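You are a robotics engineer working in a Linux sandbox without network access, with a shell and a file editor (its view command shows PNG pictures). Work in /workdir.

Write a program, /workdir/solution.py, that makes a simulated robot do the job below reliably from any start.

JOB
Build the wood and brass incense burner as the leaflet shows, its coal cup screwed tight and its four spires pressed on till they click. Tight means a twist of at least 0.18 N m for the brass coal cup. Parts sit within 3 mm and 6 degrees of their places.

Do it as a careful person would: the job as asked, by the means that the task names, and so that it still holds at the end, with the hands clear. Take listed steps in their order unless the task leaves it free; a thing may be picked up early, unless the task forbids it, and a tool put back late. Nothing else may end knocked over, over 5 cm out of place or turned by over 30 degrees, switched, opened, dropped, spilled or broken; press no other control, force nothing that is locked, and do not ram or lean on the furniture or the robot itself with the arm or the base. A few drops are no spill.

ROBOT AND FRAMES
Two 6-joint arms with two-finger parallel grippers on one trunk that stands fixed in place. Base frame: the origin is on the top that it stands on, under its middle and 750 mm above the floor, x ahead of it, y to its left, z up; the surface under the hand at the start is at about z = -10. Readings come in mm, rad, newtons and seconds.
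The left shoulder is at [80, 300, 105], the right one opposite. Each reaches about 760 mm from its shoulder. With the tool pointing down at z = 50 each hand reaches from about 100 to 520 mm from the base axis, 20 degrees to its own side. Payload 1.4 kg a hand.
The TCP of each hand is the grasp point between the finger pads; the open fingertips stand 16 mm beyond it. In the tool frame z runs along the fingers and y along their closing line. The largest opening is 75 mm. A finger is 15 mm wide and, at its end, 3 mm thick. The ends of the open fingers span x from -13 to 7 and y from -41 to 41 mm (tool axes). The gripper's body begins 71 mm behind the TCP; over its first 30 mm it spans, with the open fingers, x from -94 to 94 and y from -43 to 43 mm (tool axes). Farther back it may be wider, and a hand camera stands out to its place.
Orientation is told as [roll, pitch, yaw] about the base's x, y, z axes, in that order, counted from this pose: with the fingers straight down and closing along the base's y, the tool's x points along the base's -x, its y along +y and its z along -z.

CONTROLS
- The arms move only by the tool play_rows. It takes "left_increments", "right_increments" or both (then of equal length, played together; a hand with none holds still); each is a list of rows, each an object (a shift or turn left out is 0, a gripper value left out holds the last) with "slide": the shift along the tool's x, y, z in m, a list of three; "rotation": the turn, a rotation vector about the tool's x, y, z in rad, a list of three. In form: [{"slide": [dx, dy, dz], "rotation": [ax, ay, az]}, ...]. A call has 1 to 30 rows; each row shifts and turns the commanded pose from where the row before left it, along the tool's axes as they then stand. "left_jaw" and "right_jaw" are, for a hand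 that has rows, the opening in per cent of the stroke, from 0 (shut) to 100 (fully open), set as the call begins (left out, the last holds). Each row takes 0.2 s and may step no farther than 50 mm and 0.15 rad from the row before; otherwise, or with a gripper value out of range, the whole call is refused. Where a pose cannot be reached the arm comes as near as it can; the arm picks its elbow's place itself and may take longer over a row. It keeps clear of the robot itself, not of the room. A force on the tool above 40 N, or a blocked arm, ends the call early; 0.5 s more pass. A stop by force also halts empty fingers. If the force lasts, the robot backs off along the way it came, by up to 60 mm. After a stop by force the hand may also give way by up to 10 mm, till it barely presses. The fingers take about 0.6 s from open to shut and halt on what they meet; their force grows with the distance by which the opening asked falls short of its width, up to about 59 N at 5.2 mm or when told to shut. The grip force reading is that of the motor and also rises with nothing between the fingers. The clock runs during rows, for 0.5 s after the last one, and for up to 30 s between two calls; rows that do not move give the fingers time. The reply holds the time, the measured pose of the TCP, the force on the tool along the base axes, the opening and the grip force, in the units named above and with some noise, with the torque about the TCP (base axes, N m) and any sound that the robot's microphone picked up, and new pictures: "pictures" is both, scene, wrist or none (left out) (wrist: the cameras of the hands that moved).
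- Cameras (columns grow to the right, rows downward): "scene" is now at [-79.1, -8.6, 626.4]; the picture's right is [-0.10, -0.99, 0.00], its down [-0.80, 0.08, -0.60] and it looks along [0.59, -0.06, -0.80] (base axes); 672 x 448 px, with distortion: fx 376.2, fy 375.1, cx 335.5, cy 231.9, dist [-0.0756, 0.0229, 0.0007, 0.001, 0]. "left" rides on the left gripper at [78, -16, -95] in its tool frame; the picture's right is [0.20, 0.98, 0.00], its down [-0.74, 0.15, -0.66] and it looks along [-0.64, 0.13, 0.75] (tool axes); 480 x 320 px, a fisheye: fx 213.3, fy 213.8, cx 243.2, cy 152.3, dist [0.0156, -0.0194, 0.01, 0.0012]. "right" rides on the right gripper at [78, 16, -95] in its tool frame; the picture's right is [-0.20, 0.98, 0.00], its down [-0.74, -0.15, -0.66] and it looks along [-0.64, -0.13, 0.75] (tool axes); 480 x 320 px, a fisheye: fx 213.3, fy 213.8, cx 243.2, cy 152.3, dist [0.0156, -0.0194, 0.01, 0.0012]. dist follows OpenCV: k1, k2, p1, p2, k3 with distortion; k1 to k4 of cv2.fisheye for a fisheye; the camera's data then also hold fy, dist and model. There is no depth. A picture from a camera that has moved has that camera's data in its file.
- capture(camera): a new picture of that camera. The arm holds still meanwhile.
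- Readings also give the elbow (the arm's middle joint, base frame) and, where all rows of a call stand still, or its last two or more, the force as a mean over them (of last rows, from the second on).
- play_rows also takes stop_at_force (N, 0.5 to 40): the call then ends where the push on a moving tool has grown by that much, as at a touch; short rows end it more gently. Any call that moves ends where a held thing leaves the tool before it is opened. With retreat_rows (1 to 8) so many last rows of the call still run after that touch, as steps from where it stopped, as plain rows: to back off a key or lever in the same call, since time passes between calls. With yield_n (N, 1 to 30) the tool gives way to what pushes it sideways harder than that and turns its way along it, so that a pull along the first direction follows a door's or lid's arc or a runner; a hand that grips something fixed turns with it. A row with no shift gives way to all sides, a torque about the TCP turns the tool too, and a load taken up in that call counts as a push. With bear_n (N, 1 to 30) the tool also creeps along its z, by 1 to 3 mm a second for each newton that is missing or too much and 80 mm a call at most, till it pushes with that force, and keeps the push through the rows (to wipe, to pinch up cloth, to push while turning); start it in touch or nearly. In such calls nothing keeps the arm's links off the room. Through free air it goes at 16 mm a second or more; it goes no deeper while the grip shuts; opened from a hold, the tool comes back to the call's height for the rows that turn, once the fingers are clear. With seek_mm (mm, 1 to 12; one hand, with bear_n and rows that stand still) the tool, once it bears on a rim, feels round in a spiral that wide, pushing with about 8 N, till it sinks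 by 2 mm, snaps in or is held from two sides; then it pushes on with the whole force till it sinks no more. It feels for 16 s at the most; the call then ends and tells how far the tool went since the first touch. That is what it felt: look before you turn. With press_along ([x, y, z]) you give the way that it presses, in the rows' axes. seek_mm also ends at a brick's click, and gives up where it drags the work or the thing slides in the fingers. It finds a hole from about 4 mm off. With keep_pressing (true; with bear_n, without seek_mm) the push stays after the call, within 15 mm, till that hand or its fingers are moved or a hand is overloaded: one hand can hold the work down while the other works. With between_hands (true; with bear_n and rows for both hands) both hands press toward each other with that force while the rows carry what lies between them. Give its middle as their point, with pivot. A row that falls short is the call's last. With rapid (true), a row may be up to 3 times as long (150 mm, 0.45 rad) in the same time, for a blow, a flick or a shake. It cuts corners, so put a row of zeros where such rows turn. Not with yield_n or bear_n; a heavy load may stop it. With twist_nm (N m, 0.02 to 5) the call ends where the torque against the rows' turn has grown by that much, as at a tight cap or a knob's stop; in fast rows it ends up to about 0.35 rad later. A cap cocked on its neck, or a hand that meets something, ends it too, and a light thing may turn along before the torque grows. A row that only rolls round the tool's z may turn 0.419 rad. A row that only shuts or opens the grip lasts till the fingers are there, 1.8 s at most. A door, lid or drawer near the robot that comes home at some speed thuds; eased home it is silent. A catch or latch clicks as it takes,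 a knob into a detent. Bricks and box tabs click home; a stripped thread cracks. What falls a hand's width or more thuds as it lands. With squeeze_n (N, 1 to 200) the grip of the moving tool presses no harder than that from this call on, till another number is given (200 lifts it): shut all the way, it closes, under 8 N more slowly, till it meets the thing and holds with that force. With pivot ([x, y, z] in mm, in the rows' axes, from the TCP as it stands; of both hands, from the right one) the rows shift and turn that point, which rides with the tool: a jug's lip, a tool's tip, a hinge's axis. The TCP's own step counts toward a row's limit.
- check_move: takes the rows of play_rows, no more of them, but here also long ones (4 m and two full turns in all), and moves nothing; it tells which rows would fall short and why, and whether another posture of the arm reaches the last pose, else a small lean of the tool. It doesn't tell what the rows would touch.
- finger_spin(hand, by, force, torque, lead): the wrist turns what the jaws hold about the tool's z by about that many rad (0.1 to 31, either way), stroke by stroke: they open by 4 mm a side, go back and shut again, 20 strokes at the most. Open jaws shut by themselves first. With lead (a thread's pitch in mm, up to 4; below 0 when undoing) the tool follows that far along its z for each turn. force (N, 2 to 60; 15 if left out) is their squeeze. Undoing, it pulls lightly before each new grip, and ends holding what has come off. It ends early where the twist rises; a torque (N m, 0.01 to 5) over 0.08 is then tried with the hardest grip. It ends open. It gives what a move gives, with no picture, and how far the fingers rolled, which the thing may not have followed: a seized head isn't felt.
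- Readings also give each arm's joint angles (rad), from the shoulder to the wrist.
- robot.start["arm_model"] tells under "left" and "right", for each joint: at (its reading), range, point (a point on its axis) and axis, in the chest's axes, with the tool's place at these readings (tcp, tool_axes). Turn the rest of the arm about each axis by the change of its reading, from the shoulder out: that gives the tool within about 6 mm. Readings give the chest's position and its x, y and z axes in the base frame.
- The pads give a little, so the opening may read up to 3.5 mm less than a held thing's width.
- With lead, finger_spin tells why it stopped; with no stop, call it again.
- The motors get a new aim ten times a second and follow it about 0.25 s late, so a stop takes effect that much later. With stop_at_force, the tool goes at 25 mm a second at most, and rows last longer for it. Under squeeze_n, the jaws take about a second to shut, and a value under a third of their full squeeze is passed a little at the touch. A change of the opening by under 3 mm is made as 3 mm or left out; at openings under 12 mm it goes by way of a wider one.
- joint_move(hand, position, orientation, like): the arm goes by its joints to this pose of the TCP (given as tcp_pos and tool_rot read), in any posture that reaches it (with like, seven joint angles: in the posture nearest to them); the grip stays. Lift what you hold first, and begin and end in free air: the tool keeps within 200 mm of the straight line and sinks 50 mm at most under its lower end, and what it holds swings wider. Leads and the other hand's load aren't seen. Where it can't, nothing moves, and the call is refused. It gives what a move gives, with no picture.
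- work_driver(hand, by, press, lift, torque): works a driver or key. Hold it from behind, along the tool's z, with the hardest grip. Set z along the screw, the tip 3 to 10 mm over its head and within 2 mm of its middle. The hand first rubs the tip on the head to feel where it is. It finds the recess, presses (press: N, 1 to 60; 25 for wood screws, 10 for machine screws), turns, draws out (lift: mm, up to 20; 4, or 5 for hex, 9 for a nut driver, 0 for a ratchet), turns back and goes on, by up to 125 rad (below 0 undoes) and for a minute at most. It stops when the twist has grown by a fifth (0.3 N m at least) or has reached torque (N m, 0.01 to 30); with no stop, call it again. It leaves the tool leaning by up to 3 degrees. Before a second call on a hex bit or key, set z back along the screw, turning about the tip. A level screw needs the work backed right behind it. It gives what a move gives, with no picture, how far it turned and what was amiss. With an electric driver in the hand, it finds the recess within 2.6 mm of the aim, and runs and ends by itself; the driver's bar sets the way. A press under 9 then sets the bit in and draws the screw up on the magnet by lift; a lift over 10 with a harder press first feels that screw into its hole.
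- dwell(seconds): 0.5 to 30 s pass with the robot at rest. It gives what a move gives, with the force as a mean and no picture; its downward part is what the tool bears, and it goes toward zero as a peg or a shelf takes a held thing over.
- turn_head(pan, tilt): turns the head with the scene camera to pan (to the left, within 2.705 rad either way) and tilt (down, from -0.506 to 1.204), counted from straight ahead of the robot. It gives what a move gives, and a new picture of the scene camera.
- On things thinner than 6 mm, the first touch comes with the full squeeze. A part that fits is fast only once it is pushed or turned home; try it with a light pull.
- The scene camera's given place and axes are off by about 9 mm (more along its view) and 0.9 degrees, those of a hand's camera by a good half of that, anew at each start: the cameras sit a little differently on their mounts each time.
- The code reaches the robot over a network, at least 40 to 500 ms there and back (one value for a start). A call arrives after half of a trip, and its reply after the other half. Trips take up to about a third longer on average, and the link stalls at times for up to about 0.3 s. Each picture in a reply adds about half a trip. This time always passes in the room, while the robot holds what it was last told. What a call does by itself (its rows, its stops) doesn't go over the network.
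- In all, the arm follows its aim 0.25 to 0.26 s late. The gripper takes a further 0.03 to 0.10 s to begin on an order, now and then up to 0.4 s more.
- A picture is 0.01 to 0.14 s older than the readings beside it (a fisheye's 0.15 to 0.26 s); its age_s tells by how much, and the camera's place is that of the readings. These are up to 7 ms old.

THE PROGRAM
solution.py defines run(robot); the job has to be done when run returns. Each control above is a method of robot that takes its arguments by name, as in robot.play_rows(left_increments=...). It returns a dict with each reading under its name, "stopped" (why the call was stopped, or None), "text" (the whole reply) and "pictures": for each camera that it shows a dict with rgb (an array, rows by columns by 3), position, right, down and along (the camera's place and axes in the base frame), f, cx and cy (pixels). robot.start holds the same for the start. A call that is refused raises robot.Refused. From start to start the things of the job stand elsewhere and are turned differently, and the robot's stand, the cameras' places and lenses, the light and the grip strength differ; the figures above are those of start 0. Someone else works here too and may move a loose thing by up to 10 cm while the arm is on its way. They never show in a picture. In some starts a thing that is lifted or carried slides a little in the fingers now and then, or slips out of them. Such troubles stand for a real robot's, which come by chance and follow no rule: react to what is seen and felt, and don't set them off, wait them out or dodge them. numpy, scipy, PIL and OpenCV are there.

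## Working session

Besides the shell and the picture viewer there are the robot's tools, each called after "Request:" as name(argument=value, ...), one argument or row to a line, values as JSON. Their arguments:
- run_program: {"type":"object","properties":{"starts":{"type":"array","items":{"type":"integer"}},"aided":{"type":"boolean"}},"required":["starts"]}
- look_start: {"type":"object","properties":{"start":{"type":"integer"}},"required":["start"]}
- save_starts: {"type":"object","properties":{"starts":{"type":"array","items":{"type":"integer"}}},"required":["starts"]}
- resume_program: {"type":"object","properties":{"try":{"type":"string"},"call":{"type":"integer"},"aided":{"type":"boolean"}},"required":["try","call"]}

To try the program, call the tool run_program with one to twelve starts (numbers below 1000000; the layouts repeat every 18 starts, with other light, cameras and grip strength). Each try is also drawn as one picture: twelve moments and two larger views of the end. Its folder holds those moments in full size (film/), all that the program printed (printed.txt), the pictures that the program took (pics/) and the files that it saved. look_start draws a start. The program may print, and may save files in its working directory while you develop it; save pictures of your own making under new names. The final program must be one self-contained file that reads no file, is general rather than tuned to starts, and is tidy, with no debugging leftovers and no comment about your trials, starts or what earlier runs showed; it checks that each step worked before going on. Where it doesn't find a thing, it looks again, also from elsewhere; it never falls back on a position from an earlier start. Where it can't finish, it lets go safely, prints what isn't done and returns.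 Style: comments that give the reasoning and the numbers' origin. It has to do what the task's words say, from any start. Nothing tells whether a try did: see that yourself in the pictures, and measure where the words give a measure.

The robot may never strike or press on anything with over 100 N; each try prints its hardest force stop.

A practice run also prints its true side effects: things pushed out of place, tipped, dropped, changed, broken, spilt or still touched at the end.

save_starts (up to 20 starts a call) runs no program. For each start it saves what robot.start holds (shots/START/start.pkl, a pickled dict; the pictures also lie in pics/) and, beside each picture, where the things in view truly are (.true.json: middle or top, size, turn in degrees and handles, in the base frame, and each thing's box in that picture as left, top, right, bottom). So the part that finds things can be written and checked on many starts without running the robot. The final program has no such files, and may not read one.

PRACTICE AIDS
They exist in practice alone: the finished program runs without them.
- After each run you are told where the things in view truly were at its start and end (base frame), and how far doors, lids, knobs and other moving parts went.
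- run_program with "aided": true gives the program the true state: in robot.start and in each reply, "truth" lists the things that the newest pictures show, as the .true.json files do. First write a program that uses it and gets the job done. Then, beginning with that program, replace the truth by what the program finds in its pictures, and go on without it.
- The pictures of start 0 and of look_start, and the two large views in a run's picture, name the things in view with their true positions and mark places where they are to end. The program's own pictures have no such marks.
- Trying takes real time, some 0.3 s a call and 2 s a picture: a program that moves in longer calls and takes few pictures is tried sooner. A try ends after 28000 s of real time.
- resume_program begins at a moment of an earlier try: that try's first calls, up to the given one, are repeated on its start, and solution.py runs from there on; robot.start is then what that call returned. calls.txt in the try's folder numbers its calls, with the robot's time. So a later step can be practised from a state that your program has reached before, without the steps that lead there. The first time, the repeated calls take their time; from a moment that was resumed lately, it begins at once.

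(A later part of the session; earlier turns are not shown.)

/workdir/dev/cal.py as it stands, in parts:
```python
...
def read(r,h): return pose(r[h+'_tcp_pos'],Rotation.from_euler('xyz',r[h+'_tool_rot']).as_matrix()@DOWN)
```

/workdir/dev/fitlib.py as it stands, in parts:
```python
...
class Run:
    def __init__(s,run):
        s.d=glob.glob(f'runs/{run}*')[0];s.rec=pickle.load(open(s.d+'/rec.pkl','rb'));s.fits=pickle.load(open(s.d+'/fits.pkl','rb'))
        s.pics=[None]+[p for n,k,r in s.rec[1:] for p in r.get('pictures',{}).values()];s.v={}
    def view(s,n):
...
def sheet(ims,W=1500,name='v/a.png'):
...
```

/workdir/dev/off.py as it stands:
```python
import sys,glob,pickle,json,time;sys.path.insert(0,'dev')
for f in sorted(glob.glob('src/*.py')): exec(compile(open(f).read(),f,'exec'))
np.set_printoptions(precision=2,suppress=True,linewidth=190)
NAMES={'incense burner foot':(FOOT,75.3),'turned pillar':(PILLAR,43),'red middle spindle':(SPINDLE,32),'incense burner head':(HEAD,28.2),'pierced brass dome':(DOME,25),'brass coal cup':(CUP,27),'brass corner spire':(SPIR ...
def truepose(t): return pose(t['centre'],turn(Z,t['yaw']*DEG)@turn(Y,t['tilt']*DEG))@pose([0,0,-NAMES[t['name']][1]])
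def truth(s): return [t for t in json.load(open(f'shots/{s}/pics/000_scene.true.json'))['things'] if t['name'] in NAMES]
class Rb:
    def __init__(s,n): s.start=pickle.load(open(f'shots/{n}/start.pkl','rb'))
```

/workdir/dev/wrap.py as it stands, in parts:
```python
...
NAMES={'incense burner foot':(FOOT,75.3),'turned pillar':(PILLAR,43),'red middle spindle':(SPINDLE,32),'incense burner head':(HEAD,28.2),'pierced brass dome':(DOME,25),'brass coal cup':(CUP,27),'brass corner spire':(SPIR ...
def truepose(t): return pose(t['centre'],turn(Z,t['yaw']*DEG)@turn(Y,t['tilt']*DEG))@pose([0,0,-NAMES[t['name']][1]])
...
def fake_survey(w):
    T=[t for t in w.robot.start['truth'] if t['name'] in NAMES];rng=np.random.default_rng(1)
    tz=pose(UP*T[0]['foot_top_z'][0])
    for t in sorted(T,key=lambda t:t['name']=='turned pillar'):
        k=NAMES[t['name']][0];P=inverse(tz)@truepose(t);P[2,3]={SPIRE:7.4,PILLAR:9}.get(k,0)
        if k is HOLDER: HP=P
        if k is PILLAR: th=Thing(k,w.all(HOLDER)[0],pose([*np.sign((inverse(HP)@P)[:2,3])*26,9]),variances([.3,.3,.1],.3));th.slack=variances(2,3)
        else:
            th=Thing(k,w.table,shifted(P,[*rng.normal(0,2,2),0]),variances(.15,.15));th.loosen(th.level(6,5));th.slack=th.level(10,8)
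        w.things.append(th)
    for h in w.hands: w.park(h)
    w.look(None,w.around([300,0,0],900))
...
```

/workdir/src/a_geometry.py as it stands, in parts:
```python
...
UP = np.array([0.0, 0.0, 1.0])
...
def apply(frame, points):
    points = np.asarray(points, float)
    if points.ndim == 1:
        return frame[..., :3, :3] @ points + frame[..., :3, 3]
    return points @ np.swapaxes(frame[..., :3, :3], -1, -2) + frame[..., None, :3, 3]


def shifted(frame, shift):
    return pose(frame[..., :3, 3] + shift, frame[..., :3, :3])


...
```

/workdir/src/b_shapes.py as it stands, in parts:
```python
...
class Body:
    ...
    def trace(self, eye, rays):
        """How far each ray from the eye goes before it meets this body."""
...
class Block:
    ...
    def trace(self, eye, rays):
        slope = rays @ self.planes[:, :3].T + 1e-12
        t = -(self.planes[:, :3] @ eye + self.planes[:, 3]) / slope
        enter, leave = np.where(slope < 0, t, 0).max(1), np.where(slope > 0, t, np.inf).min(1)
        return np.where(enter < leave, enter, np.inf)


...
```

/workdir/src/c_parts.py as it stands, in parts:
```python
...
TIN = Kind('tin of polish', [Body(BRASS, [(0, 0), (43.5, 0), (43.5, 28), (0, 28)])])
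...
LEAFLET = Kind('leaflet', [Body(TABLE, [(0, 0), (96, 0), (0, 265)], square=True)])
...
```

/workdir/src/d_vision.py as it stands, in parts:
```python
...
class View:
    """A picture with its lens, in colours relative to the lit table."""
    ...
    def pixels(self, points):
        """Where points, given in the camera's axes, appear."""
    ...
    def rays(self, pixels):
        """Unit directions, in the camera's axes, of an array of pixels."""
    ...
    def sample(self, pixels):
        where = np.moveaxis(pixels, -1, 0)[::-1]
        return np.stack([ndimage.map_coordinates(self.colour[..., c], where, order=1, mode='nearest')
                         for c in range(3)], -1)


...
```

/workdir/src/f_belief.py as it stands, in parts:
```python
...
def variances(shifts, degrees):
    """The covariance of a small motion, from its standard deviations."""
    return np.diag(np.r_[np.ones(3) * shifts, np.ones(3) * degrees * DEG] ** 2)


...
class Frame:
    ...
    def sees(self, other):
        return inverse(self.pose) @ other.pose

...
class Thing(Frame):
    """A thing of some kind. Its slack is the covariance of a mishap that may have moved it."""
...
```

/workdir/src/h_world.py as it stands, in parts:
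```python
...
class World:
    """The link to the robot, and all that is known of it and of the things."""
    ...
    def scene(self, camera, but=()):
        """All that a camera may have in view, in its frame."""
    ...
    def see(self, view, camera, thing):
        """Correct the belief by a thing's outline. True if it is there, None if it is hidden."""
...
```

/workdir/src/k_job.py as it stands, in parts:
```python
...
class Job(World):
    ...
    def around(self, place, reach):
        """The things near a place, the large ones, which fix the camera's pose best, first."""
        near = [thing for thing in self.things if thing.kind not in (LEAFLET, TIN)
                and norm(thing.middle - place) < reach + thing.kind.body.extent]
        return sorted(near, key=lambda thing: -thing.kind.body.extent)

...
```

Request:
run_program(
  starts=[23,24,25,27,28],
  aided=true,
)

```text
start 23: the program ran to its end; ended at 20 s after 9 calls; force stops 0; side effects: none; picture: runs/025_start23/film.png
truly, at the start (base frame, mm): incense burner foot middle [258.0, -16.0, 73.0], turned -129.0 degrees; turned pillar middle [176.0, 188.0, 50.0], turned -66.0 degrees; turned pillar middle [197.0, 140.0, 50.0], turned -66.0 degrees; turned pillar middle [128.0, 166.0, 50.0], turned -66.0 degrees; turned pillar middle [149.0, 119.0, 50.0], turned -66.0 degrees; red middle spindle middle [201.0, 333.0, 30.0], turned 23.0 degrees; incense burner head middle [295.0, -239.0, 26.0], turned 13.0 degrees; pierced brass dome middle [456.0, -235.0, 23.0], turned 36.0 degrees; brass coal cup middle [131.0, -207.0, 25.0], turned 21.0 degrees; brass corner spire middle [484.0, 114.0, 5.0], turned -160.0 degrees; brass corner spire middle [433.0, 121.0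, 5.0], turned 14.0 degrees; brass corner spire middle [456.0, 264.0, 5.0], turned -47.0 degrees; leaflet middle [629.0, 157.0, 130.0], turned -91.0 degrees; pillar holder middle [162.0, 153.0, 8.0], turned -66.0 degrees; tin of brass polish middle [663.0, -396.0, 12.0], turned -77.0 degrees
truly, at the end (base frame, mm): incense burner foot middle [258.0, -16.0, 73.0], turned -129.0 degrees; turned pillar middle [176.0, 188.0, 50.0], turned -66.0 degrees; turned pillar middle [197.0, 140.0, 50.0], turned -66.0 degrees; turned pillar middle [128.0, 166.0, 50.0], turned -66.0 degrees; turned pillar middle [149.0, 119.0, 50.0], turned -66.0 degrees; red middle spindle middle [201.0, 333.0, 30.0], turned 23.0 degrees; incense burner head middle [295.0, -239.0, 26.0], turned 13.0 degrees; pierced brass dome middle [456.0, -235.0, 23.0], turned 36.0 degrees; brass coal cup middle [131.0, -207.0, 25.0], turned 21.0 degrees; brass corner spire middle [484.0, 114.0, 5.0], turned -160.0 degrees; brass corner spire middle [160.0, 439.0, 5.0], turned 166.0 degrees; brass corner spire middle [433.0, 121.0, 5.0], turned 14.0 degrees; brass corner spire middle [456.0, 264.0, 5.0], turned -47.0 degrees

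start 24: the program ran to its end; ended at 21 s after 9 calls; force stops 0; side effects: none; picture: runs/025_start24/film.png
truly, at the start (base frame, mm): incense burner foot middle [202.0, -214.0, 68.0], turned 9.0 degrees; turned pillar middle [285.0, -26.0, 45.0], turned -126.0 degrees; turned pillar middle [255.0, -68.0, 45.0], turned -126.0 degrees; turned pillar middle [243.0, 5.0, 45.0], turned -126.0 degrees; turned pillar middle [213.0, -37.0, 45.0], turned -126.0 degrees; red middle spindle middle [244.0, 178.0, 25.0], turned 57.0 degrees; incense burner head middle [219.0, -447.0, 21.0], turned 48.0 degrees; pierced brass dome middle [388.0, -369.0, 18.0], turned 91.0 degrees; brass coal cup middle [378.0, -598.0, 20.0], turned -150.0 degrees; brass corner spire middle [395.0, 8.0, 1.0], turned -96.0 degrees; brass corner spire middle [351.0, -289.0, 1.0], turned 31.0 degrees; brass corner spire middle [365.0, -193.0, 1.0], turned 103.0 degrees; brass corner spire middle [52.0, 80.0, 1.0], turned -15.0 degrees; pillar holder middle [249.0, -31.0, 3.0], turned -126.0 degrees; leaflet middle [654.0, -87.0, 126.0], turned -100.0 degrees; black cake of wool middle [665.0, 624.0, 23.0], turned -93.0 degrees
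truly, at the end (base frame, mm): incense burner foot middle [202.0, -214.0, 68.0], turned 9.0 degrees; turned pillar middle [285.0, -26.0, 45.0], turned -126.0 degrees; turned pillar middle [255.0, -68.0, 45.0], turned -126.0 degrees; turned pillar middle [243.0, 5.0, 45.0], turned -126.0 degrees; turned pillar middle [213.0, -37.0, 45.0], turned -126.0 degrees; red middle spindle middle [244.0, 178.0, 25.0], turned 57.0 degrees; incense burner head middle [219.0, -447.0, 21.0], turned 48.0 degrees; pierced brass dome middle [388.0, -369.0, 18.0], turned 91.0 degrees; brass coal cup middle [378.0, -598.0, 20.0], turned -150.0 degrees; brass corner spire middle [395.0, 8.0, 1.0], turned -96.0 degrees; brass corner spire middle [351.0, -289.0, 1.0], turned 31.0 degrees; brass corner spire middle [365.0, -193.0, 1.0], turned 103.0 degrees; brass corner spire middle [52.0, 80.0, 1.0], turned -15.0 degrees

start 25: the program ran to its end; ended at 20 s after 9 calls; force stops 0; side effects: none; picture: runs/025_start25/film.png
truly, at the start (base frame, mm): incense burner foot middle [309.0, -425.0, 75.0], turned -23.0 degrees; turned pillar middle [241.0, 85.0, 52.0], turned -63.0 degrees; turned pillar middle [264.0, 38.0, 52.0], turned -63.0 degrees; turned pillar middle [195.0, 61.0, 52.0], turned -63.0 degrees; turned pillar middle [218.0, 15.0, 52.0], turned -63.0 degrees; red middle spindle middle [154.0, -85.0, 31.0], turned -151.0 degrees; incense burner head middle [304.0, -158.0, 28.0], turned 137.0 degrees; pierced brass dome middle [48.0, -482.0, 25.0], turned -51.0 degrees; brass coal cup middle [135.0, -183.0, 27.0], turned 142.0 degrees; brass corner spire middle [400.0, 98.0, 7.0], turned 31.0 degrees; brass corner spire middle [60.0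, -108.0, 7.0], turned -82.0 degrees; brass corner spire middle [345.0, 90.0, 7.0], turned 77.0 degrees; brass corner spire middle [71.0, 46.0, 7.0], turned -79.0 degrees; leaflet middle [569.0, -118.0, 132.0], turned -92.0 degrees; pillar holder middle [229.0, 50.0, 10.0], turned -63.0 degrees; tin of brass polish middle [563.0, -580.0, 14.0], turned -78.0 degrees
truly, at the end (base frame, mm): incense burner foot middle [309.0, -425.0, 75.0], turned -23.0 degrees; turned pillar middle [241.0, 85.0, 52.0], turned -63.0 degrees; turned pillar middle [264.0, 38.0, 52.0], turned -63.0 degrees; turned pillar middle [195.0, 61.0, 52.0], turned -63.0 degrees; turned pillar middle [218.0, 15.0, 52.0], turned -63.0 degrees; red middle spindle middle [154.0, -85.0, 31.0], turned -151.0 degrees; incense burner head middle [304.0, -158.0, 28.0], turned 137.0 degrees; pierced brass dome middle [48.0, -482.0, 25.0], turned -51.0 degrees; brass coal cup middle [135.0, -183.0, 27.0], turned 142.0 degrees; brass corner spire middle [400.0, 98.0, 7.0], turned 31.0 degrees; brass corner spire middle [60.0, -108.0, 7.0], turned -82.0 degrees; brass corner spire middle [345.0, 90.0, 7.0], turned 77.0 degrees; brass corner spire middle [71.0, 46.0, 7.0], turned -79.0 degrees

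start 27: the program ran to its end; ended at 21 s after 9 calls; force stops 0; side effects: none; picture: runs/025_start27/film.png
truly, at the start (base frame, mm): incense burner foot middle [376.0, 10.0, 68.0], turned -66.0 degrees; turned pillar middle [117.0, 88.0, 45.0], turned -40.0 degrees; turned pillar middle [157.0, 55.0, 45.0], turned -40.0 degrees; turned pillar middle [84.0, 48.0, 45.0], turned -40.0 degrees; turned pillar middle [124.0, 15.0, 45.0], turned -40.0 degrees; red middle spindle middle [176.0, 314.0, 25.0], turned -116.0 degrees; incense burner head middle [548.0, -158.0, 21.0], turned 101.0 degrees; pierced brass dome middle [325.0, -165.0, 18.0], turned -109.0 degrees; brass coal cup middle [323.0, -345.0, 20.0], turned 158.0 degrees; brass corner spire middle [270.0, 82.0, 0.0], turned -108.0 degrees; brass corner spire middle [259.0, 211.0, 0.0], turned -43.0 degrees; brass corner spire middle [242.0, -94.0, 0.0], turned 175.0 degrees; brass corner spire middle [199.0, -17.0, 0.0], turned -164.0 degrees; leaflet middle [480.0, 261.0, 125.0], turned -43.0 degrees; pillar holder middle [121.0, 51.0, 3.0], turned -40.0 degrees
truly, at the end (base frame, mm): incense burner foot middle [376.0, 10.0, 68.0], turned -66.0 degrees; turned pillar middle [117.0, 88.0, 45.0], turned -40.0 degrees; turned pillar middle [157.0, 55.0, 45.0], turned -40.0 degrees; turned pillar middle [84.0, 48.0, 45.0], turned -40.0 degrees; turned pillar middle [124.0, 15.0, 45.0], turned -40.0 degrees; red middle spindle middle [176.0, 314.0, 25.0], turned -116.0 degrees; incense burner head middle [548.0, -158.0, 21.0], turned 101.0 degrees; pierced brass dome middle [325.0, -165.0, 18.0], turned -109.0 degrees; brass coal cup middle [323.0, -345.0, 20.0],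 turned 158.0 degrees; brass corner spire middle [270.0, 82.0, 0.0], turned -108.0 degrees; brass corner spire middle [259.0, 211.0, 0.0], turned -43.0 degrees; brass corner spire middle [242.0, -94.0, 0.0], turned 175.0 degrees; brass corner spire middle [199.0, -17.0, 0.0], turned -164.0 degrees; leaflet middle [480.0, 261.0, 125.0], turned -43.0 degrees

start 28: the program ran to its end; ended at 24 s after 9 calls; force stops 0; side effects: none; picture: runs/025_start28/film.png
truly, at the start (base frame, mm): incense burner foot middle [402.0, 228.0, 73.0], turned 135.0 degrees; turned pillar middle [273.0, 467.0, 50.0], turned -87.0 degrees; turned pillar middle [276.0, 415.0, 50.0], turned -87.0 degrees; turned pillar middle [221.0, 464.0, 50.0], turned -87.0 degrees; turned pillar middle [224.0, 412.0, 50.0], turned -87.0 degrees; red middle spindle middle [407.0, 482.0, 30.0], turned 8.0 degrees; incense burner head middle [174.0, 49.0, 26.0], turned 141.0 degrees; pierced brass dome middle [474.0, -9.0, 23.0], turned -119.0 degrees; brass coal cup middle [216.0, -147.0, 25.0], turned 96.0 degrees; brass corner spire middle [265.0, 256.0, 5.0], turned -171.0 degrees; brass corner spire middle [112.0, 561.0, 5.0], turned -136.0 degrees; brass corner spire middle [495.0, 464.0, 5.0], turned 69.0 degrees; brass corner spire middle [244.0, 647.0, 5.0], turned -1.0 degrees; pillar holder middle [248.0, 440.0, 8.0], turned -87.0 degrees; tin of brass polish middle [698.0, -194.0, 12.0], turned -74.0 degrees
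truly, at the end (base frame, mm): incense burner foot middle [402.0, 228.0, 73.0], turned 135.0 degrees; turned pillar middle [273.0, 467.0, 50.0], turned -87.0 degrees; turned pillar middle [276.0, 415.0, 50.0], turned -87.0 degrees; turned pillar middle [221.0, 464.0, 50.0], turned -87.0 degrees; turned pillar middle [224.0, 412.0, 50.0], turned -87.0 degrees; red middle spindle middle [407.0, 482.0, 30.0], turned 8.0 degrees; incense burner head middle [174.0, 49.0, 26.0], turned 141.0 degrees; pierced brass dome middle [474.0, -9.0, 23.0], turned -119.0 degrees; brass coal cup middle [216.0, -147.0, 25.0], turned 96.0 degrees; brass corner spire middle [265.0, 256.0, 5.0], turned -171.0 degrees; brass corner spire middle [112.0, 561.0, 5.0], turned -136.0 degrees; brass corner spire middle [495.0, 464.0, 5.0], turned 69.0 degrees; brass corner spire middle [244.0, 647.0, 5.0], turned -1.0 degrees
```

```bash
cd /workdir && cat > /tmp/a.py <<'EOF'
exec(open('dev/fitlib.py').read())
ims=[]
for s,n in ((23,3),(25,2),(27,3),(28,1)):
    R=Run(f'025_start{s}');ims.append(cv2.resize(np.ascontiguousarray(R.pics[n]['rgb'][...,::-1]),None,fx=1.1,fy=1.1,interpolation=cv2.INTER_CUBIC))
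sheet(ims)
EOF
OMP_NUM_THREADS=1 python3 /tmp/a.py
```

```text
(no output)
```

View /workdir/v/a.png

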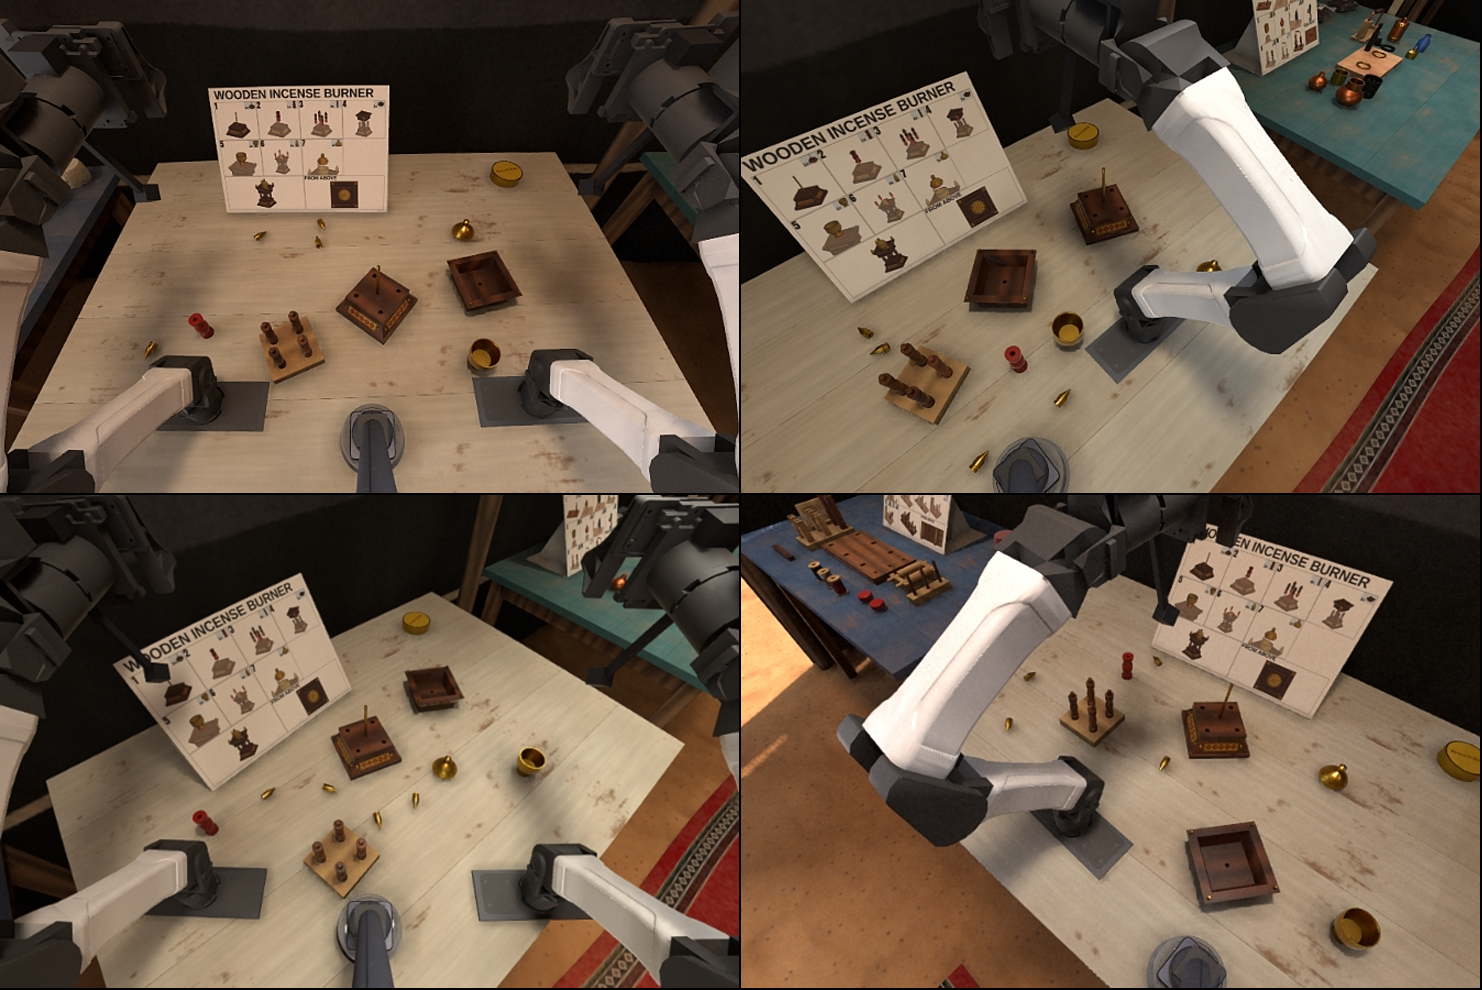

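```bash
cd /workdir && cat > dev/colstat.py <<'EOF'
exec(open('dev/fitlib.py').read())
S=collections.defaultdict(list)
def feat(c):
    l=np.log(c+0.04);return np.stack([l[...,0]-l[...,1],l[...,1]-l[...,2],l[...,0]],-1)
for s in range(18):
    w=World(Rb(s));T=truth(s);tz=T[0]['foot_top_z'][0]
    for t in T:
        k=NAMES[t['name']][0];th=Thing(k,w.table,shifted(truepose(t),-tz*UP),variances(.5,.5));w.things.append(th)
    v=View(w.robot.start['pictures']['scene']);w.neck.local=v.given
    ok=[t for t in w.around([300,0,0],900)+[t for t in w.things if t.kind is TIN] if w.see(v,w.eye,t)] if hasattr(w,'around') else [t for t in sorted(w.things,key=lambda t:-t.kind.body.extent) if t.kind is not LEAFLET and w.see(v,w.eye,t)]
    sc=w.scene(w.eye);F=feat(v.colour)
    for t in ok:
        p=v.pixels(apply(w.eye.sees(t),t.kind.skin));lo=np.maximum(p.min(0)-12,0).astype(int);hi=np.minimum(p.max(0)+12,v.size).astype(int)
        g=np.mgrid[lo[0]:hi[0],lo[1]:hi[1]].T;d,m,o=[a.reshape(g.shape[:2]) for a in trace(sc,v.rays(g.reshape(-1,2)))]
        f=F[lo[1]:hi[1],lo[0]:hi[0]]
        S[t.kind.name].append(f[ndimage.binary_erosion(o==w.things.index(t))]);S['table'].append(f[ndimage.binary_erosion(o<0,iterations=2)][::4])
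ims=[]
for k,a in S.items():
    a=np.vstack(a);print(k,len(S[k]),*np.percentile(a,[5,50,95],axis=0).T)
    im=[]
    for j,(l,h) in ((1,(-.4,1.8)),(2,(-3,.5))):
        H=np.histogram2d(a[:,j],a[:,0],(55,40),((l,h),(-.3,1.7)))[0][::-1];H=(255*(H/H.max())**.35).astype(np.uint8);H=cv2.resize(H,None,fx=3.6,fy=3,interpolation=0);H=np.dstack([H]*3);H[:,[21,57,93],2]=150;H[0]=99;im.append(H)
    im=np.vstack(im);im[[135,97,60],:,2]=150;im[[165+23,165+70,165+118],:,2]=150;cv2.putText(im,k,(2,12),0,.45,(0,255,0));ims.append(im)
sheet(ims)
EOF
OMP_NUM_THREADS=1 python3 dev/colstat.py
```

```text
foot 18 [0.2  0.36 0.51] [0.05 0.26 0.72] [-1.19 -0.75 -0.4 ]
table 249 [-0.01  0.02  0.06] [-0.    0.04  0.08] [-0.59 -0.03  0.08]
head 18 [0.18 0.39 0.65] [0.03 0.23 0.59] [-1.78 -1.04 -0.59]
pillar holder 18 [0.16 0.2  0.25] [0.24 0.3  0.38] [-0.74 -0.19 -0.04]
tin of polish 9 [0.04 0.22 0.28] [-0.01  1.2   1.54] [-1.29 -0.32 -0.15]
pillar 72 [0.24 0.39 0.52] [0.11 0.35 0.63] [-1.21 -0.93 -0.54]
dome 16 [-0.03  0.26  0.38] [-0.1   0.98  1.51] [-0.95 -0.59  0.1 ]
spindle 18 [0.53 0.89 1.29] [0.   0.13 0.26] [-0.95 -0.65 -0.23]
spire 64 [0.07 0.22 0.33] [0.35 0.72 1.2 ] [-0.81 -0.45  0.07]
coal cup 16 [0.17 0.32 0.74] [0.39 0.99 1.45] [-1.44 -0.87 -0.21]
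```

View /workdir/v/a.png

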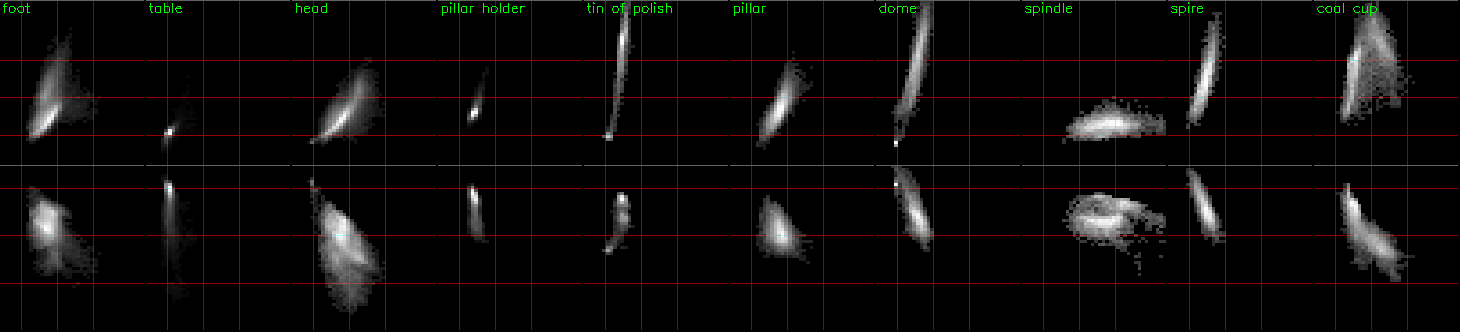

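```bash
cd /workdir && cat > /tmp/a.py <<'EOF'
exec(open('dev/fitlib.py').read())
ims=[]
for s in (16,13):
    w=World(Rb(s));T=truth(s);tz=T[0]['foot_top_z'][0]
    for t in T:
        k=NAMES[t['name']][0];th=Thing(k,w.table,shifted(truepose(t),-tz*UP),variances(.5,.5));w.things.append(th)
    v=View(w.robot.start['pictures']['scene']);w.neck.local=v.given
    [w.see(v,w.eye,t) for t in sorted(w.things,key=lambda t:-t.kind.body.extent) if t.kind is not LEAFLET]
    L=[t for t in w.things if t.kind is LEAFLET][0]
    z,x=np.mgrid[290:-30:-2/3,-240:240:2/3]
    c=v.sample(v.pixels(apply(w.eye.sees(L),np.stack([x,-97+z*97/265,z],-1))))
    im=np.ascontiguousarray((200*c[...,::-1]).clip(0,255).astype(np.uint8));im[60::75,::3]=(255,0,0);im[::3,60::75]=(255,0,0);ims.append(im)
sheet(ims)
EOF
OMP_NUM_THREADS=1 python3 /tmp/a.py
```

```text
(no output)
```

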